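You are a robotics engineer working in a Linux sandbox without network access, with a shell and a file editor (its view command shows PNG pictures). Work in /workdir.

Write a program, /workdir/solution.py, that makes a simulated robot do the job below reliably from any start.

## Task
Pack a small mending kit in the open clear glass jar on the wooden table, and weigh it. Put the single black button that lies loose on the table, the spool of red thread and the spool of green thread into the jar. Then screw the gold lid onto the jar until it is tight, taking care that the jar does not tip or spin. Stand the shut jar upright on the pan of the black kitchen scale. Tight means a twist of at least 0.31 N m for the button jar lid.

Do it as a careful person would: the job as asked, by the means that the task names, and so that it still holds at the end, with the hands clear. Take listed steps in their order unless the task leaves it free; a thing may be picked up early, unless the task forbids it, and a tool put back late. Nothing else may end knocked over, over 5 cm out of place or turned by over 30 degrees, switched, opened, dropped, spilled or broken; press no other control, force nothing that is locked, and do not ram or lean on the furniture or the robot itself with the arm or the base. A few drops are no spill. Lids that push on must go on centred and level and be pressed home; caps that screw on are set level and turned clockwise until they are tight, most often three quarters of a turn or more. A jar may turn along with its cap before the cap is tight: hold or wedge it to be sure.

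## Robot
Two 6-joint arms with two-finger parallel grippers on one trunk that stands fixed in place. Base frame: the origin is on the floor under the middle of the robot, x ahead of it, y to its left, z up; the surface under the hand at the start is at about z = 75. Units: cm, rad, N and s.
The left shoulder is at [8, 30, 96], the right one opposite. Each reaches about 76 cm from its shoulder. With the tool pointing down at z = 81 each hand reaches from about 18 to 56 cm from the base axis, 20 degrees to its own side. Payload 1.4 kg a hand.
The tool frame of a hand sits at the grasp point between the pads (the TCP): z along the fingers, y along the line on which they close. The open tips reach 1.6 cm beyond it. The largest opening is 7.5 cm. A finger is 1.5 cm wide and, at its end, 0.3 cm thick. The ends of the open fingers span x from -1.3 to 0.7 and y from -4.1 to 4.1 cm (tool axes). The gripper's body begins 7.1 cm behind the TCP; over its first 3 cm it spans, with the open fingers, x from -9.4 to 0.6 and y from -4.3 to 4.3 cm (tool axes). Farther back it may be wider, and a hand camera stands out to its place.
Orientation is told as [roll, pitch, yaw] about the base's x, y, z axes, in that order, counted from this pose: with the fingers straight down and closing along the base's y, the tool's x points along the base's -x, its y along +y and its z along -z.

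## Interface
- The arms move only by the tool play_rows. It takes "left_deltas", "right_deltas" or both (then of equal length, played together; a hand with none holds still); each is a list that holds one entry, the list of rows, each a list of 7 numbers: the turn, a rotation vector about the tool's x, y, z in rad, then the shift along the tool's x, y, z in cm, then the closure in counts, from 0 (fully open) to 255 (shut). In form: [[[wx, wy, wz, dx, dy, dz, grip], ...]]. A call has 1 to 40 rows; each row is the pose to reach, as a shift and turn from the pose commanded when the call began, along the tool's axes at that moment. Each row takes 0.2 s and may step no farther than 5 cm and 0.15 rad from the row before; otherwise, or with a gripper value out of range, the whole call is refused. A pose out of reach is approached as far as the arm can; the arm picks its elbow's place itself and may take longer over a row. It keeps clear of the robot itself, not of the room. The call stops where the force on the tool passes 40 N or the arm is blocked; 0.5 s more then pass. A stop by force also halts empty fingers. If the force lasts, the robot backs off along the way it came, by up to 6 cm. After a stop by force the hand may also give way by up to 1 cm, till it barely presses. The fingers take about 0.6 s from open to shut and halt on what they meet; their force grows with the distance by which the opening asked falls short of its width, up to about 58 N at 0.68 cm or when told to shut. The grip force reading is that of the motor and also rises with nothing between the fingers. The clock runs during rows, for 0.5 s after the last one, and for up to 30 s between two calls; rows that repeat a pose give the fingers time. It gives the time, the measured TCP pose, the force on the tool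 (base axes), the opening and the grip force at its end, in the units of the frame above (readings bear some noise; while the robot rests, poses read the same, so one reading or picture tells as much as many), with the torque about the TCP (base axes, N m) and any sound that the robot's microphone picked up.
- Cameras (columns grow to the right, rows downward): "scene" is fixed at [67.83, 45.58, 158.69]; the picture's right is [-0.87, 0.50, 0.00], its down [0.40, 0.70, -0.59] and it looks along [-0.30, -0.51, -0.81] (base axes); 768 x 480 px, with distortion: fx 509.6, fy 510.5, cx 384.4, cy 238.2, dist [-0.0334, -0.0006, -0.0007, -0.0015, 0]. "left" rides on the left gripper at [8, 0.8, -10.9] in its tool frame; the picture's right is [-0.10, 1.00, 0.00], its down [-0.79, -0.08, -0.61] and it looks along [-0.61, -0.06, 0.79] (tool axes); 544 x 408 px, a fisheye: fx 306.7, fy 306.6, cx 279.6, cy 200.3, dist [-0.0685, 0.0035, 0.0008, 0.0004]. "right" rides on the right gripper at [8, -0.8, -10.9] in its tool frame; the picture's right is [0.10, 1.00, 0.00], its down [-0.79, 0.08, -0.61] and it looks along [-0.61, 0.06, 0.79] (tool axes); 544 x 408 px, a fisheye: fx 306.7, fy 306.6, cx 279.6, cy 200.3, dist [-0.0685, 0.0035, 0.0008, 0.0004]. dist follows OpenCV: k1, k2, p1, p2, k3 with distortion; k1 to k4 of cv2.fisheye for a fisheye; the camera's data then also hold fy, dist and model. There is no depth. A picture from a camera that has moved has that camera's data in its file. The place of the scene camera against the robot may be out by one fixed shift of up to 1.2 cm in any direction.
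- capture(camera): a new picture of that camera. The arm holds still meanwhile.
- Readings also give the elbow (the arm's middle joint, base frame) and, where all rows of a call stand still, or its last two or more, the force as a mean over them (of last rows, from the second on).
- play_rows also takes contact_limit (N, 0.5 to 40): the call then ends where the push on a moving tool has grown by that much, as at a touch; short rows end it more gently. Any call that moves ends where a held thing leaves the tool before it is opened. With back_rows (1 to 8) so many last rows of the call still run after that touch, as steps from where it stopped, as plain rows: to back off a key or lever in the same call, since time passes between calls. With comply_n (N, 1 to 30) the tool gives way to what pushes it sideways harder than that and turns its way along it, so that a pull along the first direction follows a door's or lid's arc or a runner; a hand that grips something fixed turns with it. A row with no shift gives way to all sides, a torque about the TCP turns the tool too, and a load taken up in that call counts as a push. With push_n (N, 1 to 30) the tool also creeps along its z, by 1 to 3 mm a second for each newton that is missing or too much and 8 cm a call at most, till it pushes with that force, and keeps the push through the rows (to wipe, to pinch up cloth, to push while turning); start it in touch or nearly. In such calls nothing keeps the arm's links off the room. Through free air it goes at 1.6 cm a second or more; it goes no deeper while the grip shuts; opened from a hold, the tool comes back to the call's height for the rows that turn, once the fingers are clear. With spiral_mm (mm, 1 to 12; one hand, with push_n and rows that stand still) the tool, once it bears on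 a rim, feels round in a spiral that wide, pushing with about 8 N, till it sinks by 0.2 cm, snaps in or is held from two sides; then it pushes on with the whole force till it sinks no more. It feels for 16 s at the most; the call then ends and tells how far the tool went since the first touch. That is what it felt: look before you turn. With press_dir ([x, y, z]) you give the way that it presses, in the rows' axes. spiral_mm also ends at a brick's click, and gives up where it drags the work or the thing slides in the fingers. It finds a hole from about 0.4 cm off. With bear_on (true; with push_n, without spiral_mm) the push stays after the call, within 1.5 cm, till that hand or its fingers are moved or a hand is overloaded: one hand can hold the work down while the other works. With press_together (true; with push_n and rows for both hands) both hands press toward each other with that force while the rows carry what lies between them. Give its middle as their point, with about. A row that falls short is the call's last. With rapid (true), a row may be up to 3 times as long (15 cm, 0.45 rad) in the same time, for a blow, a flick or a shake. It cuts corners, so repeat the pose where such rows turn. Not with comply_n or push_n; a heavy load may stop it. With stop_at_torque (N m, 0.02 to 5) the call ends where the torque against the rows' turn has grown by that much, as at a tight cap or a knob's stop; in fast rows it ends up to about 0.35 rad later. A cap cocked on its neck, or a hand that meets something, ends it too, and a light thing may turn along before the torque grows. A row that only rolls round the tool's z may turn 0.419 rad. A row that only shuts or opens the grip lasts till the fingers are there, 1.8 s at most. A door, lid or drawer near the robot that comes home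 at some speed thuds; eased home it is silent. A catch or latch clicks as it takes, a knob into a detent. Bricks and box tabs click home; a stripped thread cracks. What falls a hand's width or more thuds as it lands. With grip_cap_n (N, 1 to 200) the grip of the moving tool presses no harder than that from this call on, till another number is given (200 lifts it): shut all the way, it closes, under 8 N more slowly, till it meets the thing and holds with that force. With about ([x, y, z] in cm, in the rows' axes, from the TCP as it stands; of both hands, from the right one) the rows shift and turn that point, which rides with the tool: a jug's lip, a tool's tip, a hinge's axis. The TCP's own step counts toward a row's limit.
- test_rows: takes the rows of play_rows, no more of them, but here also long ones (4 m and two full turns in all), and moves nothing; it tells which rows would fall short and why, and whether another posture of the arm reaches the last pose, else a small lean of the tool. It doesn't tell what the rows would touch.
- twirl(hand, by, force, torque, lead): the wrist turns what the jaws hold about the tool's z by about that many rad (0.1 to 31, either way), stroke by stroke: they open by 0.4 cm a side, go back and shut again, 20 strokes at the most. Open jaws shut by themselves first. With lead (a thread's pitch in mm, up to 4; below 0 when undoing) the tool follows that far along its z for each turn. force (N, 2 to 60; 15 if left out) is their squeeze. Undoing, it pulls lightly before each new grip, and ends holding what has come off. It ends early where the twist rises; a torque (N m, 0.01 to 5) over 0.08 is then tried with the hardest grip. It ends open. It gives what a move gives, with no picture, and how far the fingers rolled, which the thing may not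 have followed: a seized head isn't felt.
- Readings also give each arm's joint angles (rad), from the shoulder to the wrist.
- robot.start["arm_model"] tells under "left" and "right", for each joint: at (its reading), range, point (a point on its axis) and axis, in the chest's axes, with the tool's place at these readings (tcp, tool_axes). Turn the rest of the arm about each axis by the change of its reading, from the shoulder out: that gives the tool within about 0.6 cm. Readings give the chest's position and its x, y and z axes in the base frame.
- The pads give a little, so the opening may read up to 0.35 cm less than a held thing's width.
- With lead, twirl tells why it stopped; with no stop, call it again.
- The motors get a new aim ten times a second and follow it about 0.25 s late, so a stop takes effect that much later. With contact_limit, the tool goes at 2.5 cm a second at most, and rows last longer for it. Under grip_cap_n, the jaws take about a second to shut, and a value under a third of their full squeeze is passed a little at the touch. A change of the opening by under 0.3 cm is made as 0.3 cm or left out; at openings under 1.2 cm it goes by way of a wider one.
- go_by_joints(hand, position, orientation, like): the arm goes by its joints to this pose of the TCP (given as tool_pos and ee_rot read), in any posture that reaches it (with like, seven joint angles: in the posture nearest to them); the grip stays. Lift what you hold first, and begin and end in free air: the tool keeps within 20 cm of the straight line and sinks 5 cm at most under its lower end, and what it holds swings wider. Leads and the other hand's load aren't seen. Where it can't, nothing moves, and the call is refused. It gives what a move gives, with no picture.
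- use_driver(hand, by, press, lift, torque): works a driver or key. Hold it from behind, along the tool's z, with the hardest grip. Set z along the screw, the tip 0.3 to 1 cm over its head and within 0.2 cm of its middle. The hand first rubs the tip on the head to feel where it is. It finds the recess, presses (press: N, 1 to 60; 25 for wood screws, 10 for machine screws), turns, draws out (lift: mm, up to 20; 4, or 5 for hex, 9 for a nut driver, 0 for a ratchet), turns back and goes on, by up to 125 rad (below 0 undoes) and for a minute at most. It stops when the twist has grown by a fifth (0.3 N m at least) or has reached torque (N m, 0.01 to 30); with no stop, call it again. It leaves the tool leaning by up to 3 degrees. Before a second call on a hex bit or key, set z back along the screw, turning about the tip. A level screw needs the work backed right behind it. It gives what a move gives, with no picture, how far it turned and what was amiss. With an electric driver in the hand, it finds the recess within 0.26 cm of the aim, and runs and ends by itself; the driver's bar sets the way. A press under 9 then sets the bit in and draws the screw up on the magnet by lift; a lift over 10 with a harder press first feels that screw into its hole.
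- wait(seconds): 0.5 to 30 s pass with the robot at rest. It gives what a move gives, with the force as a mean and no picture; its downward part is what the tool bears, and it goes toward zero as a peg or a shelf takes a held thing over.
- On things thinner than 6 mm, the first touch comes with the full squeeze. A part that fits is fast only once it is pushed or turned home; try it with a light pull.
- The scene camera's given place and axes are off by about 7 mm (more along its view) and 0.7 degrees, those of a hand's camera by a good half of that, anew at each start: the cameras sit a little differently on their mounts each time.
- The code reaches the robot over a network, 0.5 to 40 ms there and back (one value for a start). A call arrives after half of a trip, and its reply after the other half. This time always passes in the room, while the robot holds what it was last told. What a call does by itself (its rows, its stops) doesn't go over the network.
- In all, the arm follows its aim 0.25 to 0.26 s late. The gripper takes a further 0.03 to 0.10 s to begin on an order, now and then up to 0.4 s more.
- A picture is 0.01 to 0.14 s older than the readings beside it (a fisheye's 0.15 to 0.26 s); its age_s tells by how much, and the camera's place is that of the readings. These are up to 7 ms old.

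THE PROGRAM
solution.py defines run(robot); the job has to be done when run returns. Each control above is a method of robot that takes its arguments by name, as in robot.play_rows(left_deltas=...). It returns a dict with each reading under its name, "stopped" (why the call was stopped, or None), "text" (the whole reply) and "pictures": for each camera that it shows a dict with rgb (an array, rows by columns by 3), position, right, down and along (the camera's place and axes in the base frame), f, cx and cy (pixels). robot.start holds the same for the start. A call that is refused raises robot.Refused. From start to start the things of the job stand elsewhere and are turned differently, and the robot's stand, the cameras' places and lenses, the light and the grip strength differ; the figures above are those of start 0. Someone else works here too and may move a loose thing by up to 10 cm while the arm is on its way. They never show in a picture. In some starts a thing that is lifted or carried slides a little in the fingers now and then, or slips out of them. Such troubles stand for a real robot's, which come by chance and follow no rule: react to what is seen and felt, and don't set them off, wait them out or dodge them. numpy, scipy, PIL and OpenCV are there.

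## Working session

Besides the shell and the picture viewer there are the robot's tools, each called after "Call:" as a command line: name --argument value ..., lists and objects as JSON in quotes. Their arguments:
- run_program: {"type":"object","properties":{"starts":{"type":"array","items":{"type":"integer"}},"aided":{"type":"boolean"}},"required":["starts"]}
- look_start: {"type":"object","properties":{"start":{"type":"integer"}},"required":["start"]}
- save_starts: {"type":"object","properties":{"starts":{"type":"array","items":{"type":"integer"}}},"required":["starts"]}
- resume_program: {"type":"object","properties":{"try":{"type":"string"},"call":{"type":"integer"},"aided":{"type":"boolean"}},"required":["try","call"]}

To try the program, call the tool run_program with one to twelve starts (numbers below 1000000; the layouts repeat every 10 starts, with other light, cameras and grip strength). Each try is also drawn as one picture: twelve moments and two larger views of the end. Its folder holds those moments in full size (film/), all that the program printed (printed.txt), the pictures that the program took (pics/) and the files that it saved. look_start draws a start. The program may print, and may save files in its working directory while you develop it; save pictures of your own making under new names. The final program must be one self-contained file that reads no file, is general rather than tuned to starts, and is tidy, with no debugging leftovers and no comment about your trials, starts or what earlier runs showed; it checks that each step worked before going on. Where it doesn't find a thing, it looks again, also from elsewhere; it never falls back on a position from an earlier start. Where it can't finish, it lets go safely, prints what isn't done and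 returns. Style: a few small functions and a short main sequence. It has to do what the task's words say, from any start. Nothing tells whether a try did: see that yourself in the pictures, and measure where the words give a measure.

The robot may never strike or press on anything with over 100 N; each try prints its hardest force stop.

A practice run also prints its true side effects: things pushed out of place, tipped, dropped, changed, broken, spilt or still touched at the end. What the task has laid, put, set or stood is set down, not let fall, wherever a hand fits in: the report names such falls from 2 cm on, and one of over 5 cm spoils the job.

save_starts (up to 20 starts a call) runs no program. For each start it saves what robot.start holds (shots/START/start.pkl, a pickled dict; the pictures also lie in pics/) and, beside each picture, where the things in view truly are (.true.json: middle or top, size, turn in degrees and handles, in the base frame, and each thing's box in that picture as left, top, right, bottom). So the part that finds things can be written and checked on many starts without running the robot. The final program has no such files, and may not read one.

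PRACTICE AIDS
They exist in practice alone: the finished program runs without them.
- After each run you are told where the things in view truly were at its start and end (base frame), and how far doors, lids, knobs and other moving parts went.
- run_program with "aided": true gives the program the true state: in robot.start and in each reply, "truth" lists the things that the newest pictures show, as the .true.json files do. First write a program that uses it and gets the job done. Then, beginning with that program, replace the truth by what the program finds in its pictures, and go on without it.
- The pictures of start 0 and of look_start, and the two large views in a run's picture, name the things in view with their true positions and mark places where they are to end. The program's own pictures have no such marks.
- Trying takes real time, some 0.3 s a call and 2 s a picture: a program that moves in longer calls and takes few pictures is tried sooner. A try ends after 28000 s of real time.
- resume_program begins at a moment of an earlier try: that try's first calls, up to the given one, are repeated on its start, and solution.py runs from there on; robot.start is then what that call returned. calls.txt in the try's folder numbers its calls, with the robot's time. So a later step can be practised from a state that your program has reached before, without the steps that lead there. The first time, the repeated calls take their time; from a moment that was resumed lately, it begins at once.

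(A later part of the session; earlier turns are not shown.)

Call:
run_program --starts '[300,311,322,333,344,355,366,377,388,399]' --aided false

```text
start 300: the program ran to its end; ended at 446 s after 309 calls; force stops 0; side effects: none; picture: runs/042_start300/film.png
truly, at the start (base frame, cm): button middle [29.3, -6.5, 75.2], turned 44.0 degrees; button jar middle [43.1, 1.0, 79.9], turned -104.0 degrees; thread spool middle [47.7, -27.2, 77.1], turned 169.0 degrees; thread spool middle [38.0, -19.4, 77.1], turned -147.0 degrees; kitchen scale pan top [69.8, 4.8, 76.8], turned -96.0 degrees; button middle [53.7, 24.0, 76.6], turned 116.0 degrees; button middle [54.3, 25.1, 76.2], turned 5.0 degrees; button middle [53.7, 24.0, 75.9], turned 180.0 degrees; button dish middle [55.0, 24.0, 77.1], turned -180.0 degrees; button middle [54.3, 22.9, 76.2], turned -69.0 degrees; button middle [55.7, 25.1, 76.6], turned 79.0 degrees; button middle [55.7, 25.1, 75.9], turned -106.0 degrees; button middle [55.7, 22.9, 76.6], turned 42.0 degrees; button middle [56.3, 24.0, 76.2], turned -32.0 degrees; blank card middle [55.0, -38.0, 75.0], turned -102.0 degrees; blank card middle [56.2, -23.5, 75.0], turned -71.0 degrees
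truly, at the end (base frame, cm): button jar middle [70.4, 4.5, 81.7], turned -88.0 degrees; thread spool middle [69.5, 5.1, 78.6], turned 145.0 degrees; thread spool middle [71.2, 4.0, 80.9], turned -95.0 degrees; kitchen scale pan top [69.8, 4.8, 76.8], turned -96.0 degrees; blank card middle [55.0, -38.0, 75.0], turned -102.0 degrees; button middle [53.7, 24.0, 76.6], turned 116.0 degrees; button middle [54.3, 25.1, 76.2], turned 5.0 degrees; glue stick middle [57.0, -50.0, 79.8], turned -180.0 degrees; button dish middle [55.0, 24.0, 77.1], turned -180.0 degrees; button middle [55.7, 25.1, 76.6], turned 79.0 degrees; button middle [54.3, 22.9, 76.2], turned -69.0 degrees; blank card middle [56.2, -23.5, 75.0], turned -71.0 degrees; button middle [55.7, 25.1, 75.9], turned -106.0 degrees; button middle [55.7, 22.9, 76.6], turned 42.0 degrees; button middle [56.3, 24.0, 76.2], turned -32.0 degrees; plotter pen middle [56.7, -56.4, 75.8], turned -103.0 degrees
truly, parts that move: kitchen scale tare button slides from 0 (shut) to 2 (open) mm: -0 at the start, -0 to -0 on the way, -0 at the end; label printer power button slides from 0 (shut) to 2 (open) mm: -0 at the start, -0 to -0 on the way, -0 at the end
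The lid takes a twist of 0.57 N m after 268 degrees.
Setback: the left hand stopped (stopped in row 3 (left hand): the held thing left the tool; the commanded pose is now the measured one).

start 311: the program ran to its end; ended at 716 s after 498 calls; force stops 0; side effects: none; picture: runs/042_start311/film.png
truly, at the start (base frame, cm): button middle [28.6, -16.9, 75.2], turned 157.0 degrees; button jar middle [40.7, 0.9, 79.9], turned 133.0 degrees; thread spool middle [47.1, -18.0, 77.1], turned 128.0 degrees; thread spool middle [29.6, -23.9, 77.1], turned 110.0 degrees; kitchen scale pan top [69.8, 14.8, 76.8], turned -96.0 degrees; button jar lid middle [41.0, 20.0, 75.7], turned -180.0 degrees; button middle [53.7, 34.0, 76.6], turned 116.0 degrees; button middle [53.7, 34.0, 75.9], turned 180.0 degrees; button middle [54.3, 32.9, 76.2], turned -69.0 degrees; button dish middle [55.0, 34.0, 77.1], turned -180.0 degrees; button middle [54.3, 35.1, 76.2], turned 5.0 degrees; button middle [55.7, 32.9, 76.6], turned 42.0 degrees; blank card middle [55.0, -28.0, 75.0], turned -102.0 degrees; button middle [55.7, 35.1, 76.6], turned 79.0 degrees; button middle [56.3, 34.0, 76.2], turned -32.0 degrees; glue stick middle [57.0, -40.0, 79.8], turned -180.0 degrees
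truly, at the end (base frame, cm): button middle [46.2, -13.0, 75.6], turned 123.0 degrees; button jar middle [45.9, -10.8, 79.9], turned 130.0 degrees; thread spool middle [46.1, -10.1, 77.3], turned 173.0 degrees; thread spool middle [44.8, -10.9, 79.9], turned 139.0 degrees; kitchen scale pan top [69.8, 14.8, 76.8], turned -96.0 degrees; button jar lid middle [41.0, 20.0, 75.7], turned -180.0 degrees; button middle [53.7, 34.0, 76.6], turned 116.0 degrees; button middle [53.7, 34.0, 75.9], turned 180.0 degrees; button middle [54.3, 35.1, 76.2], turned 5.0 degrees; button middle [54.3, 32.9, 76.2], turned -69.0 degrees; button dish middle [55.0, 34.0, 77.1], turned -180.0 degrees; glue stick middle [57.0, -40.0, 79.8], turned -180.0 degrees; button middle [55.7, 35.1, 76.6], turned 79.0 degrees; button middle [55.7, 32.9, 76.6], turned 42.0 degrees; button middle [55.7, 32.9, 75.9], turned -143.0 degrees; button middle [56.3, 34.0, 76.2], turned -32.0 degrees
truly, parts that move: kitchen scale tare button slides from 0 (shut) to 2 (open) mm: -0 at the start, -0 to -0 on the way, -0 at the end; label printer power button slides from 0 (shut) to 2 (open) mm: -0 at the start, -0 to -0 on the way, -0 at the end
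Setback: the spool of green thread lies beside the jar.
Setback: the spool of green thread keeps moving.
Setback: the spool of green thread keeps moving.
Setback: the spool of green thread keeps moving.
Setback: the spool of green thread keeps moving.
Setback: the spool of green thread keeps moving.
Setback: the spool of green thread keeps moving.
Setback: the spool of green thread keeps moving.
Setback: the spool of green thread keeps moving.
Setback: the spool of green thread keeps moving.
Stopped: the spool of green thread keeps moving. Not done: put the spool of green thread into the jar; set the lid on the jar; screw it tight; stand the jar on the scale.

start 322: the program ran to its end; ended at 338 s after 238 calls; force stops 0; side effects: none; picture: runs/042_start322/film.png
truly, at the start (base frame, cm): button middle [22.4, -21.6, 75.2], turned 33.0 degrees; button jar middle [41.3, -12.4, 79.9], turned 83.0 degrees; thread spool middle [27.6, -9.9, 77.1], turned -178.0 degrees; thread spool middle [30.9, -25.8, 77.1], turned -11.0 degrees; kitchen scale pan top [64.8, 4.8, 76.8], turned -96.0 degrees; button middle [48.7, 24.0, 76.6], turned 116.0 degrees; button middle [49.3, 25.1, 76.2], turned 5.0 degrees; button middle [48.7, 24.0, 75.9], turned 180.0 degrees; button dish middle [50.0, 24.0, 77.1], turned -180.0 degrees; button middle [50.7, 25.1, 76.6], turned 79.0 degrees; button middle [49.3, 22.9, 76.2], turned -69.0 degrees; button middle [50.7, 22.9, 76.6], turned 42.0 degrees; button middle [51.3, 24.0, 76.2], turned -32.0 degrees; blank card middle [50.0, -38.0, 75.0], turned -102.0 degrees; blank card middle [51.2, -23.5, 75.0], turned -71.0 degrees; button jar lid middle [36.0, 10.0, 75.7], turned -180.0 degrees
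truly, at the end (base frame, cm): button middle [42.0, -13.5, 75.6], turned 26.0 degrees; button jar middle [41.4, -12.6, 79.9], turned 80.0 degrees; thread spool middle [40.3, -12.0, 77.7], turned 145.0 degrees; thread spool middle [41.8, -13.0, 82.0], turned -4.0 degrees; kitchen scale pan top [64.8, 4.8, 76.8], turned -96.0 degrees; button middle [48.7, 24.0, 76.6], turned 116.0 degrees; blank card middle [50.0, -38.0, 75.0], turned -102.0 degrees; button dish middle [50.0, 24.0, 77.1], turned -180.0 degrees; glue stick middle [52.0, -50.0, 79.8], turned -180.0 degrees; button middle [50.7, 25.1, 76.6], turned 79.0 degrees; button middle [50.7, 22.9, 76.6], turned 42.0 degrees; button jar lid middle [37.3, 8.9, 75.7], turned 179.0 degrees; blank card middle [51.2, -23.5, 75.0], turned -71.0 degrees; rubber stamp middle [62.0, -38.0, 78.9], turned -118.0 degrees
truly, parts that move: kitchen scale tare button slides from 0 (shut) to 2 (open) mm: -0 at the start, -0 to -0 on the way, -0 at the end; label printer power button slides from 0 (shut) to 2 (open) mm: -0 at the start, -0 to -0 on the way, -0 at the end
Setback: the left hand has met something.
Setback: the lid is not to be seen over the jar.
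Setback: the lid is not to be seen over the jar.
Setback: the lid is not to be seen over the jar.
Setback: the lid is not to be seen over the jar.
Setback: the lid is not to be seen over the jar.
Setback: the lid is not to be seen over the jar.
Setback: the lid is not to be seen over the jar.
Setback: the lid is not to be seen over the jar.
Setback: the lid is not to be seen over the jar.
Stopped: the lid is not to be seen over the jar. Not done: set the lid on the jar; screw it tight; stand the jar on the scale.

start 333: the program ran to its end; ended at 367 s after 266 calls; force stops 0; side effects: none; picture: runs/042_start333/film.png
truly, at the start (base frame, cm): button middle [19.1, -1.9, 75.2], turned -65.0 degrees; button jar middle [37.2, 3.3, 79.9], turned -161.0 degrees; thread spool middle [35.5, -12.1, 77.1], turned -161.0 degrees; thread spool middle [35.0, -27.3, 77.1], turned -86.0 degrees; kitchen scale pan top [64.8, 14.8, 76.8], turned -96.0 degrees; button middle [48.7, 34.0, 76.6], turned 116.0 degrees; button jar lid middle [36.0, 20.0, 75.7], turned -180.0 degrees; button middle [49.3, 32.9, 76.2], turned -69.0 degrees; button middle [48.7, 34.0, 75.9], turned 180.0 degrees; button dish middle [50.0, 34.0, 77.1], turned -180.0 degrees; blank card middle [50.0, -28.0, 75.0], turned -102.0 degrees; button middle [50.7, 32.9, 76.6], turned 42.0 degrees; button middle [49.3, 35.1, 76.2], turned 5.0 degrees; button middle [50.7, 35.1, 76.6], turned 79.0 degrees; glue stick middle [52.0, -40.0, 79.8], turned -180.0 degrees; button middle [51.3, 34.0, 76.2], turned -32.0 degrees
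truly, at the end (base frame, cm): button middle [66.4, 15.6, 77.4], turned 0.0 degrees; button jar middle [64.6, 14.4, 81.7], turned -145.0 degrees; thread spool middle [65.6, 14.8, 79.8], turned -160.0 degrees; thread spool middle [64.6, 13.7, 83.9], turned -56.0 degrees; kitchen scale pan top [64.8, 14.8, 76.8], turned -96.0 degrees; button middle [48.7, 34.0, 76.6], turned 116.0 degrees; button middle [49.3, 35.1, 76.2], turned 5.0 degrees; button middle [49.3, 32.9, 76.2], turned -69.0 degrees; button dish middle [50.0, 34.0, 77.1], turned -180.0 degrees; glue stick middle [52.0, -40.0, 79.8], turned -180.0 degrees; button middle [50.7, 35.1, 76.6], turned 79.0 degrees; button middle [50.7, 32.9, 76.6], turned 42.0 degrees; button middle [51.3, 34.0, 76.2], turned -32.0 degrees; plotter pen middle [51.7, -46.4, 75.8], turned -103.0 degrees; blank card middle [50.0, -28.0, 75.0], turned -102.0 degrees; plotter pen middle [52.9, -54.6, 75.8], turned 96.0 degrees
truly, parts that move: kitchen scale tare button slides from 0 (shut) to 2 (open) mm: -0 at the start, -0 to -0 on the way, -0 at the end; label printer power button slides from 0 (shut) to 2 (open) mm: -0 at the start, -0 to -0 on the way, -0 at the end
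The lid takes a twist of 0.49 N m after 272 degrees.

start 344: the program ran to its end; ended at 394 s after 290 calls; force stops 0; side effects: none; picture: runs/042_start344/film.png
truly, at the start (base frame, cm): button middle [37.1, -3.4, 75.2], turned -117.0 degrees; button jar middle [40.3, -10.2, 79.9], turned 172.0 degrees; thread spool middle [37.5, -20.5, 77.1], turned 94.0 degrees; thread spool middle [47.5, -20.5, 77.1], turned -18.0 degrees; kitchen scale pan top [69.8, 9.8, 76.8], turned -96.0 degrees; button middle [53.7, 29.0, 76.6], turned 116.0 degrees; button middle [53.7, 29.0, 75.9], turned 180.0 degrees; button middle [54.3, 30.1, 76.2], turned 5.0 degrees; button middle [54.3, 27.9, 76.2], turned -69.0 degrees; button dish middle [55.0, 29.0, 77.1], turned -180.0 degrees; button jar lid middle [41.0, 15.0, 75.7], turned -180.0 degrees; button middle [55.7, 30.1, 76.6], turned 79.0 degrees; button middle [55.7, 27.9, 76.6], turned 42.0 degrees; blank card middle [55.0, -33.0, 75.0], turned -102.0 degrees; button middle [56.3, 29.0, 76.2], turned -32.0 degrees; blank card middle [56.2, -18.5, 75.0], turned -71.0 degrees
truly, at the end (base frame, cm): button middle [71.8, 9.4, 78.3], turned -81.0 degrees; button jar middle [69.2, 9.6, 81.7], turned -152.0 degrees; thread spool middle [68.6, 8.7, 79.3], turned 137.0 degrees; thread spool middle [69.2, 10.3, 83.6], turned 24.0 degrees; kitchen scale pan top [69.8, 9.8, 76.8], turned -96.0 degrees; button middle [53.7, 29.0, 76.6], turned 116.0 degrees; button middle [54.3, 30.1, 76.2], turned 5.0 degrees; glue stick middle [57.0, -45.0, 79.8], turned -180.0 degrees; button middle [54.3, 27.9, 76.2], turned -69.0 degrees; button dish middle [55.0, 29.0, 77.1], turned -180.0 degrees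; blank card middle [55.0, -33.0, 75.0], turned -102.0 degrees; button middle [55.7, 30.1, 76.6], turned 79.0 degrees; button middle [55.7, 27.9, 76.6], turned 42.0 degrees; button middle [56.3, 29.0, 76.2], turned -32.0 degrees; plotter pen middle [56.7, -51.4, 75.8], turned -103.0 degrees
truly, parts that move: kitchen scale tare button slides from 0 (shut) to 2 (open) mm: -0 at the start, -0 to -0 on the way, -0 at the end; label printer power button slides from 0 (shut) to 2 (open) mm: -0 at the start, -0 to -0 on the way, -0 at the end
The lid takes a twist of 0.52 N m after 268 degrees.

start 355: the program ran to its end; ended at 514 s after 353 calls; force stops 0; side effects: none; picture: runs/042_start355/film.png
truly, at the start (base frame, cm): button middle [33.3, -20.7, 75.2], turned 94.0 degrees; button jar middle [35.5, -8.7, 79.9], turned 22.0 degrees; thread spool middle [49.5, -30.0, 77.1], turned -13.0 degrees; thread spool middle [31.6, -28.4, 77.1], turned -12.0 degrees; kitchen scale pan top [74.8, 4.8, 76.8], turned -96.0 degrees; button middle [58.7, 24.0, 76.6], turned 116.0 degrees; button middle [59.3, 25.1, 76.2], turned 5.0 degrees; button dish middle [60.0, 24.0, 77.1], turned -180.0 degrees; button middle [59.3, 22.9, 76.2], turned -69.0 degrees; button jar lid middle [46.0, 10.0, 75.7], turned -180.0 degrees; button middle [60.7, 25.1, 76.6], turned 79.0 degrees; blank card middle [60.0, -38.0, 75.0], turned -102.0 degrees; button middle [60.7, 22.9, 76.6], turned 42.0 degrees; blank card middle [61.2, -23.5, 75.0], turned -71.0 degrees; button middle [61.3, 24.0, 76.2], turned -32.0 degrees; glue stick middle [62.0, -50.0, 79.8], turned -180.0 degrees
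truly, at the end (base frame, cm): button middle [72.4, 8.1, 77.4], turned 139.0 degrees; button jar middle [72.1, 6.0, 81.7], turned 53.0 degrees; thread spool middle [73.8, 5.7, 79.3], turned 17.0 degrees; thread spool middle [71.6, 6.0, 83.4], turned 11.0 degrees; kitchen scale pan top [74.8, 4.8, 76.8], turned -96.0 degrees; blank card middle [60.0, -38.0, 75.0], turned -102.0 degrees; button middle [58.7, 24.0, 76.6], turned 116.0 degrees; glue stick middle [62.0, -50.0, 79.8], turned -180.0 degrees; button dish middle [60.0, 24.0, 77.1], turned -180.0 degrees; button middle [59.3, 22.9, 76.2], turned -69.0 degrees; button middle [60.7, 25.1, 76.6], turned 79.0 degrees
truly, parts that move: kitchen scale tare button slides from 0 (shut) to 2 (open) mm: -0 at the start, -0 to -0 on the way, -0 at the end; label printer power button slides from 0 (shut) to 2 (open) mm: -0 at the start, -0 to -0 on the way, -0 at the end
The lid takes a twist of 0.47 N m after 268 degrees.
Setback: the left hand stopped (stopped in row 6 (left hand): the held thing left the tool; the commanded pose is now the measured one).
Setback: the left hand stopped (stopped in row 6 (left hand): the held thing left the tool; the commanded pose is now the measured one).

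start 366: the program ran to its end; ended at 363 s after 260 calls; force stops 0; side effects: none; picture: runs/042_start366/film.png
truly, at the start (base frame, cm): button middle [31.7, -18.6, 75.2], turned -17.0 degrees; button jar middle [37.0, 4.4, 79.9], turned 114.0 degrees; thread spool middle [33.1, -7.2, 77.1], turned 119.0 degrees; thread spool middle [43.6, -24.5, 77.1], turned -92.0 degrees; kitchen scale pan top [69.8, 14.8, 76.8], turned -96.0 degrees; button jar lid middle [41.0, 20.0, 75.7], turned -180.0 degrees; button middle [53.7, 34.0, 76.6], turned 116.0 degrees; button middle [53.7, 34.0, 75.9], turned 180.0 degrees; button middle [54.3, 32.9, 76.2], turned -69.0 degrees; button dish middle [55.0, 34.0, 77.1], turned -180.0 degrees; button middle [54.3, 35.1, 76.2], turned 5.0 degrees; button middle [55.7, 32.9, 76.6], turned 42.0 degrees; blank card middle [55.0, -28.0, 75.0], turned -102.0 degrees; button middle [55.7, 35.1, 76.6], turned 79.0 degrees; button middle [55.7, 35.1, 75.9], turned -106.0 degrees; button middle [56.3, 34.0, 76.2], turned -32.0 degrees
truly, at the end (base frame, cm): button middle [68.5, 16.1, 77.4], turned 32.0 degrees; button jar middle [68.9, 14.8, 81.7], turned 134.0 degrees; thread spool middle [69.3, 13.0, 79.3], turned 137.0 degrees; thread spool middle [68.8, 15.3, 83.4], turned -28.0 degrees; kitchen scale pan top [69.8, 14.8, 76.8], turned -96.0 degrees; button middle [53.7, 34.0, 76.6], turned 116.0 degrees; button middle [53.7, 34.0, 75.9], turned 180.0 degrees; glue stick middle [57.0, -40.0, 79.8], turned -180.0 degrees; button middle [54.3, 35.1, 76.2], turned 5.0 degrees; button middle [54.3, 32.9, 76.2], turned -69.0 degrees; button dish middle [55.0, 34.0, 77.1], turned -180.0 degrees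; button middle [55.7, 35.1, 76.6], turned 79.0 degrees; button middle [55.7, 32.9, 76.6], turned 42.0 degrees; button middle [55.7, 35.1, 75.9], turned -106.0 degrees; button middle [56.3, 34.0, 76.2], turned -32.0 degrees; blank card middle [55.0, -28.0, 75.0], turned -102.0 degrees
truly, parts that move: kitchen scale tare button slides from 0 (shut) to 2 (open) mm: -0 at the start, -0 to -0 on the way, -0 at the end; label printer power button slides from 0 (shut) to 2 (open) mm: -0 at the start, -0 to -0 on the way, -0 at the end
The lid takes a twist of 0.52 N m after 268 degrees.

start 377: the program ran to its end; ended at 450 s after 320 calls; force stops 0; side effects: none; picture: runs/042_start377/film.png
truly, at the start (base frame, cm): button middle [37.6, -11.6, 75.2], turned 77.0 degrees; button jar middle [37.8, -3.5, 79.9], turned -36.0 degrees; thread spool middle [47.6, -23.9, 77.1], turned 75.0 degrees; thread spool middle [40.9, -33.7, 77.1], turned 75.0 degrees; kitchen scale pan top [74.8, 4.8, 76.8], turned -96.0 degrees; button middle [58.7, 24.0, 76.6], turned 116.0 degrees; button middle [59.3, 25.1, 76.2], turned 5.0 degrees; button dish middle [60.0, 24.0, 77.1], turned -180.0 degrees; button middle [59.3, 22.9, 76.2], turned -69.0 degrees; button jar lid middle [46.0, 10.0, 75.7], turned -180.0 degrees; button middle [60.7, 25.1, 76.6], turned 79.0 degrees; button middle [60.7, 25.1, 75.9], turned -106.0 degrees; button middle [60.7, 22.9, 76.6], turned 42.0 degrees; blank card middle [60.0, -38.0, 75.0], turned -102.0 degrees; button middle [61.3, 24.0, 76.2], turned -32.0 degrees; blank card middle [61.2, -23.5, 75.0], turned -71.0 degrees
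truly, at the end (base frame, cm): button middle [71.0, 7.7, 77.4], turned -174.0 degrees; button jar middle [71.6, 5.8, 81.7], turned -15.0 degrees; thread spool middle [71.0, 4.9, 79.3], turned 159.0 degrees; thread spool middle [72.1, 6.3, 83.6], turned 139.0 degrees; kitchen scale pan top [74.8, 4.8, 76.8], turned -96.0 degrees; blank card middle [60.0, -38.0, 75.0], turned -102.0 degrees; button middle [58.7, 24.0, 76.6], turned 116.0 degrees; button middle [59.3, 25.1, 76.2], turned 5.0 degrees; button dish middle [60.0, 24.0, 77.1], turned -180.0 degrees; button middle [59.3, 22.9, 76.2], turned -69.0 degrees; button middle [60.7, 25.1, 76.6], turned 79.0 degrees; glue stick middle [62.0, -50.0, 79.8], turned -180.0 degrees; button middle [60.7, 25.1, 75.9], turned -106.0 degrees; button middle [60.7, 22.9, 76.6], turned 42.0 degrees
truly, parts that move: kitchen scale tare button slides from 0 (shut) to 2 (open) mm: -0 at the start, -0 to -0 on the way, -0 at the end; label printer power button slides from 0 (shut) to 2 (open) mm: -0 at the start, -0 to -0 on the way, -0 at the end
Setback: the spool of red thread is not where it was.
Setback: the spool of red thread keeps moving.
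The lid takes a twist of 0.51 N m after 268 degrees.

start 388: the program ran to its end; ended at 435 s after 358 calls; force stops 0; side effects: none; picture: runs/042_start388/film.png
truly, at the start (base frame, cm): button middle [22.0, 7.5, 75.2], turned 132.0 degrees; button jar middle [35.1, 6.7, 79.9], turned -80.0 degrees; thread spool middle [31.7, -23.3, 77.1], turned -35.0 degrees; thread spool middle [22.4, -17.2, 77.1], turned -28.0 degrees; kitchen scale pan top [64.8, 14.8, 76.8], turned -96.0 degrees; button middle [48.7, 34.0, 76.6], turned 116.0 degrees; button jar lid middle [36.0, 20.0, 75.7], turned -180.0 degrees; button middle [49.3, 32.9, 76.2], turned -69.0 degrees; button middle [48.7, 34.0, 75.9], turned 180.0 degrees; button dish middle [50.0, 34.0, 77.1], turned -180.0 degrees; button middle [50.7, 32.9, 76.6], turned 42.0 degrees; button middle [49.3, 35.1, 76.2], turned 5.0 degrees; blank card middle [50.0, -28.0, 75.0], turned -102.0 degrees; button middle [50.7, 35.1, 76.6], turned 79.0 degrees; button middle [51.3, 34.0, 76.2], turned -32.0 degrees; glue stick middle [52.0, -40.0, 79.8], turned -180.0 degrees
truly, at the end (base frame, cm): button middle [63.4, 12.8, 77.4], turned 173.0 degrees; button jar middle [64.6, 14.4, 81.7], turned -48.0 degrees; thread spool middle [63.1, 15.4, 79.3], turned 22.0 degrees; thread spool middle [65.1, 14.3, 83.4], turned 17.0 degrees; kitchen scale pan top [64.8, 14.8, 76.8], turned -96.0 degrees; button middle [48.7, 34.0, 76.6], turned 116.0 degrees; button middle [49.3, 35.1, 76.2], turned 5.0 degrees; button middle [49.3, 32.9, 76.2], turned -69.0 degrees; button dish middle [50.0, 34.0, 77.1], turned -180.0 degrees; glue stick middle [52.0, -40.0, 79.8], turned -180.0 degrees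; button middle [50.7, 35.1, 76.6], turned 79.0 degrees; button middle [50.7, 32.9, 76.6], turned 42.0 degrees; button middle [51.3, 34.0, 76.2], turned -32.0 degrees; blank card middle [50.0, -28.0, 75.0], turned -102.0 degrees; plotter pen middle [51.7, -46.4, 75.8], turned -103.0 degrees; plotter pen middle [52.9, -54.6, 75.8], turned 96.0 degrees
truly, parts that move: kitchen scale tare button slides from 0 (shut) to 2 (open) mm: -0 at the start, -0 to -0 on the way, -0 at the end; label printer power button slides from 0 (shut) to 2 (open) mm: -0 at the start, -0 to -0 on the way, -0 at the end
I put the button into the jar and don't see it on the table, but can't make it out inside.
The lid takes a twist of 0.49 N m after 268 degrees.

start 399: the program ran to its end; ended at 394 s after 307 calls; force stops 0; side effects: none; picture: runs/042_start399/film.png
truly, at the start (base frame, cm): button middle [28.3, 1.9, 75.2], turned -17.0 degrees; button jar middle [47.1, -2.9, 79.9], turned 115.0 degrees; thread spool middle [35.5, -20.1, 77.1], turned 89.0 degrees; thread spool middle [23.1, -26.9, 77.1], turned 86.0 degrees; kitchen scale pan top [69.8, 9.8, 76.8], turned -96.0 degrees; button middle [53.7, 29.0, 76.6], turned 116.0 degrees; button middle [53.7, 29.0, 75.9], turned 180.0 degrees; button middle [54.3, 30.1, 76.2], turned 5.0 degrees; button middle [54.3, 27.9, 76.2], turned -69.0 degrees; button dish middle [55.0, 29.0, 77.1], turned -180.0 degrees; button jar lid middle [41.0, 15.0, 75.7], turned -180.0 degrees; button middle [55.7, 30.1, 76.6], turned 79.0 degrees; button middle [55.7, 27.9, 76.6], turned 42.0 degrees; button middle [55.7, 30.1, 75.9], turned -106.0 degrees; blank card middle [55.0, -33.0, 75.0], turned -102.0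 degrees; button middle [56.3, 29.0, 76.2], turned -32.0 degrees
truly, at the end (base frame, cm): button middle [71.3, 10.8, 77.4], turned -9.0 degrees; button jar middle [69.4, 9.9, 81.7], turned 146.0 degrees; thread spool middle [69.3, 9.4, 79.5], turned 134.0 degrees; thread spool middle [68.7, 9.5, 83.9], turned 140.0 degrees; kitchen scale pan top [69.8, 9.8, 76.8], turned -96.0 degrees; button middle [53.7, 29.0, 76.6], turned 116.0 degrees; glue stick middle [57.0, -45.0, 79.8], turned -180.0 degrees; button middle [54.3, 30.1, 76.2], turned 5.0 degrees; button middle [54.3, 27.9, 76.2], turned -69.0 degrees; blank card middle [55.0, -33.0, 75.0], turned -102.0 degrees; button dish middle [55.0, 29.0, 77.1], turned -180.0 degrees; button middle [55.7, 30.1, 76.6], turned 79.0 degrees; button middle [55.7, 27.9, 76.6], turned 42.0 degrees; button middle [55.7, 30.1, 75.9], turned -106.0 degrees; button middle [56.3, 29.0, 76.2], turned -32.0 degrees; plotter pen middle [56.7, -51.4, 75.8], turned -103.0 degrees
truly, parts that move: kitchen scale tare button slides from 0 (shut) to 2 (open) mm: -0 at the start, -0 to -0 on the way, -0 at the end; label printer power button slides from 0 (shut) to 2 (open) mm: -0 at the start, -0 to -0 on the way, -0 at the end
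Setback: the fingers missed the spool of green thread.
Setback: the spool of green thread keeps moving.
The lid takes a twist of 0.46 N m after 264 degrees.
```

```bash
cd /workdir && sed -n 470,735p solution.py
```

```text
    def on_side(self, x, y, z, heading, tilt):
        """A pose that is given for the left hand, on this hand's side."""
        sign = 1 if self.side == "left" else -1
        return np.array([x, sign * y, z], float), aim(sign * heading, tilt)

    def bearing(self, place):
        """The heading from the shoulder to a place."""
        x, y, _ = place - self.shoulder
        return np.degrees(np.arctan2(y, x))

    def chain(self, angles):
        """The tool's pose at these joint angles, and how it changes with each joint and with the map."""
        rotation, origin, lines = np.eye(3), self.chest, []
        for point, axis, angle in zip(self.model["point"], self.model["axis"], angles - self.model["at"]):
            point, axis = origin + rotation @ point, rotation @ axis
            step = turn(axis * angle)
            rotation, origin = step @ rotation, point + step @ (origin - point)
            lines.append((point, axis))
        tcp, (points, axes) = origin + rotation @ self.model["tcp"], np.array(lines).transpose(1, 0, 2)
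        jacobian = np.vstack([np.hstack([np.cross(axes, tcp - points), axes]), np.eye(6)]).T
        return (tcp, rotation @ self.model["tool_axes"].T), jacobian

    def solve(self, goal):
        """What the readings will be at the goal, and by how much (rad) the joints then clear their ends."""
        angles, (low, high) = self.model["at"], self.model["range"].T
        weights = np.array([1, 1, 1, 20, 20, 20])
        for _ in range(25):
            pose, jacobian = self.chain(angles)
            error, slope = jacobian @ self.offsets, jacobian[:, :7] * weights[:, None]
            miss = gap(shifted(pose, error), goal) * weights
            if np.linalg.norm(miss) < 0.05:
                return shifted(goal, -error), np.minimum(angles - low, high - angles)[high > low].min()
            step = np.linalg.solve(slope.T @ slope + 4 * np.eye(7), slope.T @ miss)
            angles = np.clip(angles + step / max(1, 2 * abs(step).max()), low, high)
        return shifted(goal, -error), -1

    def row(self, goal, start=None):
        """The turn and the shift to the goal, in the tool's axes."""
        pose = self.read() if start is None else self.solve(start)[0]
        change = gap(pose, self.solve(goal)[0])
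        return np.append(change[3:] @ pose[1], change[:3] @ pose[1])

    def deltas(self, rows):
        return {f"{self.side}_deltas": [[[*map(float, row), self.grip] for row in rows]]}

    def reaches(self, goals):
        """Tells whether the arm can go through these poses, with some room to spare."""
        if any(self.solve(goal)[1] < 0.08 for goal in goals):
            return False
        nearer = [self.row(shifted(goal, np.array([-0.7, 0, -0.7, 0, 0, 0]))) for goal in goals]
        return "fall short" not in self.robot.test_rows(**self.deltas(nearer))["text"]

    def play(self, rows, **options):
        self.reading.update(self.robot.play_rows(**self.deltas(rows), **options))
        expect(not self.reading["stopped"], f"the {self.side} hand stopped ({self.reading['stopped']})")

    def move(self, goal, speed=20.0, start=None):
        """Goes straight to the goal, easing in and out.

        From a given start it goes by dead reckoning, so that no force builds up against what it touches.
        """
        row = self.row(goal, start)
        count = int(np.ceil(1.6 * max(np.linalg.norm(row[3:]) / (0.2 * speed), np.linalg.norm(row[:3]) / 0.145, 0.01)))
        parts = (1 - np.cos(np.linspace(0, np.pi, min(count, 39) + 1)[1:])) / 2
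        self.play(np.outer([*parts, 1], row))

    def miss(self, goal):
        return np.linalg.norm(gap(self.pose(), goal) * [1, 1, 1, 11, 11, 11])

    def settle(self, goal, within=0.25, speed=10.0):
        """Goes to the goal and makes up for the joints' lag."""
        for _ in range(5):
            if self.miss(goal) > within:
                self.move(goal, speed)
                expect(np.linalg.norm(self.value("force")) < 22, f"the {self.side} hand has met something")
        expect(self.miss(goal) < within + 0.6, f"the {self.side} hand fell short of its goal")

    def travel(self, goal):
        """Goes up, across and down to the goal; by way of an easy pose if the straight way is out of reach."""
        if np.linalg.norm(gap(self.pose(), goal)[:2]) > 3:
            self.move(overhead(self.pose()), 15)
            self.move(overhead(goal))
            if self.miss(overhead(goal)) > 4:
                self.move(self.on_side(34, 20, 95, -15, 15))
                self.move(overhead(goal))
        self.settle(goal, 1.2, 15)

    def park(self):
        self.travel(self.on_side(24, 37, 99, 10, 15))

    def touch_down(self, height):
        """Sinks in short steps till the hand, or what it holds, rests on something, at about this height of the TCP."""
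        stalls = 0
        while stalls < (2 if self.pose()[0][2] < height + 0.5 else 6):
            before = self.pose()
            expect(before[0][2] > height - 1.5, "there is nothing under the hand")
            self.move(raised(before, -0.3), 3)
            stalls = stalls + 1 if before[0][2] - self.pose()[0][2] < 0.1 else 0
        expect(self.pose()[0][2] < height + 1.2, "something is in the hand's way")

    def open(self, width=7.5):
        self.grip, self.load = int(np.clip(255 * (1 - width / 7.5), 0, 255)), None
        self.play(np.zeros((3, 6)))

    def let_go(self, width=7.5):
        self.open(width)
        self.move(backed(self.pose(), 6), 8)

    def shut(self, thing, force=200):
        self.grip, self.load = 255, thing
        self.play(np.zeros((6, 6)), grip_cap_n=force)
        self.taken_at = self.pose()
        self.note(thing.place)
        if not self.holds():
            self.let_go(thing.width + 1.5)
            raise Failed(f"the fingers missed {thing.name}")
        thing.taken, thing.missed = True, []

    def holds(self):
        return self.load is not None and self.load.waist - 0.7 < self.value("gripper_width") < self.load.width + 0.4

    def note(self, place):
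        """Notes that the thing between the fingers is at this place."""
        position, axes = self.pose()
        self.held = (place - position) @ axes

    def load_place(self):
        position, axes = self.pose()
        return position + axes @ self.held

    def bringing(self, place, axes):
        """The pose with these axes in which the held thing is at that place."""
        return place - axes @ self.held, axes

    def look(self, scenes=None, picture=None):
        """Takes a picture and, if the scene camera's are given, learns from it where the hand is."""
        position, axes = self.pose()
        picture = picture or self.robot.capture(camera=self.side)["pictures"][self.side]
        view = View(picture, position + axes @ self.mount, axes @ self.camera)
        view.hide([position + part @ axes.T for part in gripper_parts(self.value("gripper_width"))[:3]])
        if scenes and view.register(scenes):
            axes = view.axes @ self.camera.T
            self.learn(gap(self.pose(), (view.position - axes @ self.mount, axes)))
        else:
            view.position, view.axes = position + axes @ self.mount, axes @ self.camera
        return view

    def learn(self, error):
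        """A Kalman filter's step for the offsets of the joints and the map, from the error of the pose or the place."""
        angles, count = self.value("joint angles"), len(error)
        jacobian, way = self.chain(angles)[1][:count], np.linalg.norm(angles - self.seen_at)
        self.doubt += np.diag([0] * 7 + [0.2] * 3 + [0.005] * 3) ** 2 * (0.1 + way)
        noise = np.diag(([0.03] * 3 + [0.002] * 3)[:count]) ** 2
        gain = self.doubt @ jacobian.T @ np.linalg.inv(jacobian @ self.doubt @ jacobian.T + noise)
        self.offsets = self.offsets + gain @ error
        self.doubt, self.seen_at = self.doubt - gain @ jacobian @ self.doubt, angles


# ---------------------------------------------------------------- the table

class Desk:
    """The robot and the things of the job, with what is known of their places."""

    def __init__(self, robot):
        self.robot, reading = robot, dict(robot.start)
        self.left, self.right = Hand(robot, "left", reading), Hand(robot, "right", reading)
        self.button = Thing("the button", button_score, 0.38, 0.35, [(None, 0.2)], 2.2, 0.4)
        self.red, self.green = spool("red", red_thread), spool("green", green_thread)
        self.jar = Thing("the jar", ring_score, 0.25, 0.25, [(None, RING_HEIGHT)],
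                         2 * JAR_RADIUS, JAR_HEIGHT, 2 * RING_RADIUS)
        self.lid = Thing("the lid", lid_score, 0.28, 0.35, [(None, LID_HEIGHT - 0.05)], 2 * LID_RADIUS, LID_HEIGHT)
        self.shut_jar = Thing("the shut jar", lid_score, 0.42, 0.35,
                              [(None, SHUT_HEIGHT), (None, SHUT_HEIGHT + SCALE_HEIGHT)], 2 * LID_RADIUS, SHUT_HEIGHT)
        self.scale = Thing("the scale", scale_score, 0.42, 1.2,
                           [(heading, SCALE_HEIGHT) for heading in np.arange(0.0, 360, 15)], 22.0, SCALE_HEIGHT)
        self.loose = [self.button, self.red, self.green, self.jar, self.lid]
        self.scenes = []  # the scene camera's pictures, which serve as the map
        self.views = []  # those of the last search
        self.turned = 0  # how far the lid has been screwed

    def picture(self):
        return View(self.robot.capture(camera="scene")["pictures"]["scene"])

    def tour(self, hand):
        """The hand's views from two places that overlook its side of the table."""
        views = []
        for pose in ((28, 13, 96, -10, -6), (48, 14, 95, -20, 18)):
            hand.travel(hand.on_side(*pose))
            hand.play(np.zeros((1, 6)))
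            views.append(hand.look(self.scenes))
        return views

    def survey(self):
        """Maps the table, finds out how the hands' cameras sit, and looks for everything."""
        self.left.park()
        self.right.park()
        self.scenes, views = [View(self.robot.start["pictures"]["scene"]), self.picture()], []
        for hand in (self.left, self.right):
            self.left.park()
            views += self.tour(hand)
            self.scenes.append(self.picture())
            pictures = [self.robot.start["pictures"][hand.side]] + [view.picture for view in views[-2:]]
            hand.mount = camera_mount(pictures, hand.mount, hand.camera)
            hand.look(self.scenes, views[-1].picture)
        for thing in self.loose:
            self.require(thing, thing.find(views + self.scenes[1:], 32, np.array([40.0, -6.0])))
        self.require(self.scale, self.scale.find(self.scenes[1:], 32, np.array([55.0, 0.0])))
        # From here on an arm may hide the display, which tells the scale's two ends apart.
        self.scale.poses = [(self.scale.heading + swing, SCALE_HEIGHT) for swing in range(-45, 46, 15)]

    def search(self, thing):
        """Looks all over the table for a thing, with the scene camera and the empty hands."""
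        self.views = []
        if self.right.load is self.jar:
            self.right.let_go()
        for hand, other in ((self.right, self.left), (self.left, self.right)):
            other.park()
            if hand is self.right or not hand.holds():
                self.views += self.tour(hand)
                hand.park()
        self.views.append(self.picture())
        self.track(self.views, thing)
        return thing.find(self.views, 42, np.array([50.0, -4.0]))

    def require(self, thing, seen=False):
        expect(seen or self.search(thing), f"{thing.name} is not to be seen")

    def confirm(self, thing, view):
        """Makes sure that a thing is still about where it was; if not, finds it and fails."""
        before = thing.place
        self.require(thing, thing.find([view], 2.5) or thing.find([view], 12))
        expect(np.linalg.norm((thing.place - before)[:2]) < 2, f"{thing.name} keeps moving")

    def track(self, views, but):
        """Follows the things that stand in the way, in case they have been moved."""
        for thing in self.loose:
            if thing.height > 2 and thing.place is not None and thing not in (but, self.right.load):
                thing.find(views, 1.5) or thing.find(views, 11)

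    def clearance(self, pose, width, but):
        """How far the gripper in this pose keeps from the trunk, the other hand and the things on the table."""
        points = pose[0] + np.vstack(gripper_parts(width)) @ pose[1].T
        posts = [(thing.place, thing.width / 2 + (0.3 if thing.heading is None else 1.2), thing.height)
                 for thing in self.loose if thing not in (but, self.right.load, self.left.load)]
        if self.right.load is self.jar:
            position, axes = self.right.pose()
            body, camera = position - 10 * axes[:, 2], position + axes @ self.right.mount
            posts += [(position, 4.5, 10), (body, 5, 25), (camera, 2, 22)]
        gaps = [np.maximum(np.linalg.norm((points - place)[:, :2], axis=1) - radius, points[:, 2] - TABLE - height)
                for place, radius, height in posts]
        return np.min(gaps + [np.maximum(points[:, 0] - TRUNK_FRONT, points[:, 2] - TRUNK_TOP)])

    def choose(self, hand, options, width, but):
        """Of options, each a cost and the poses of a way down, the cheapest that is clear and within reach."""
        rooms = [min(self.clearance(pose, width, but) for pose in poses) for _, poses in options]
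        rated = [(cost + 2 * max(0, 2 - room), poses) for (cost, poses), room in zip(options, rooms) if room > 0]
        for cost, poses in sorted(rated, key=lambda entry: entry[0]):
            if hand.reaches([overhead(poses[0]), *poses]):
                return poses
        raise Failed(f"there is no room to get at {but.name}")


# ---------------------------------------------------------------- picking up

def grasp_of(desk, thing):
```

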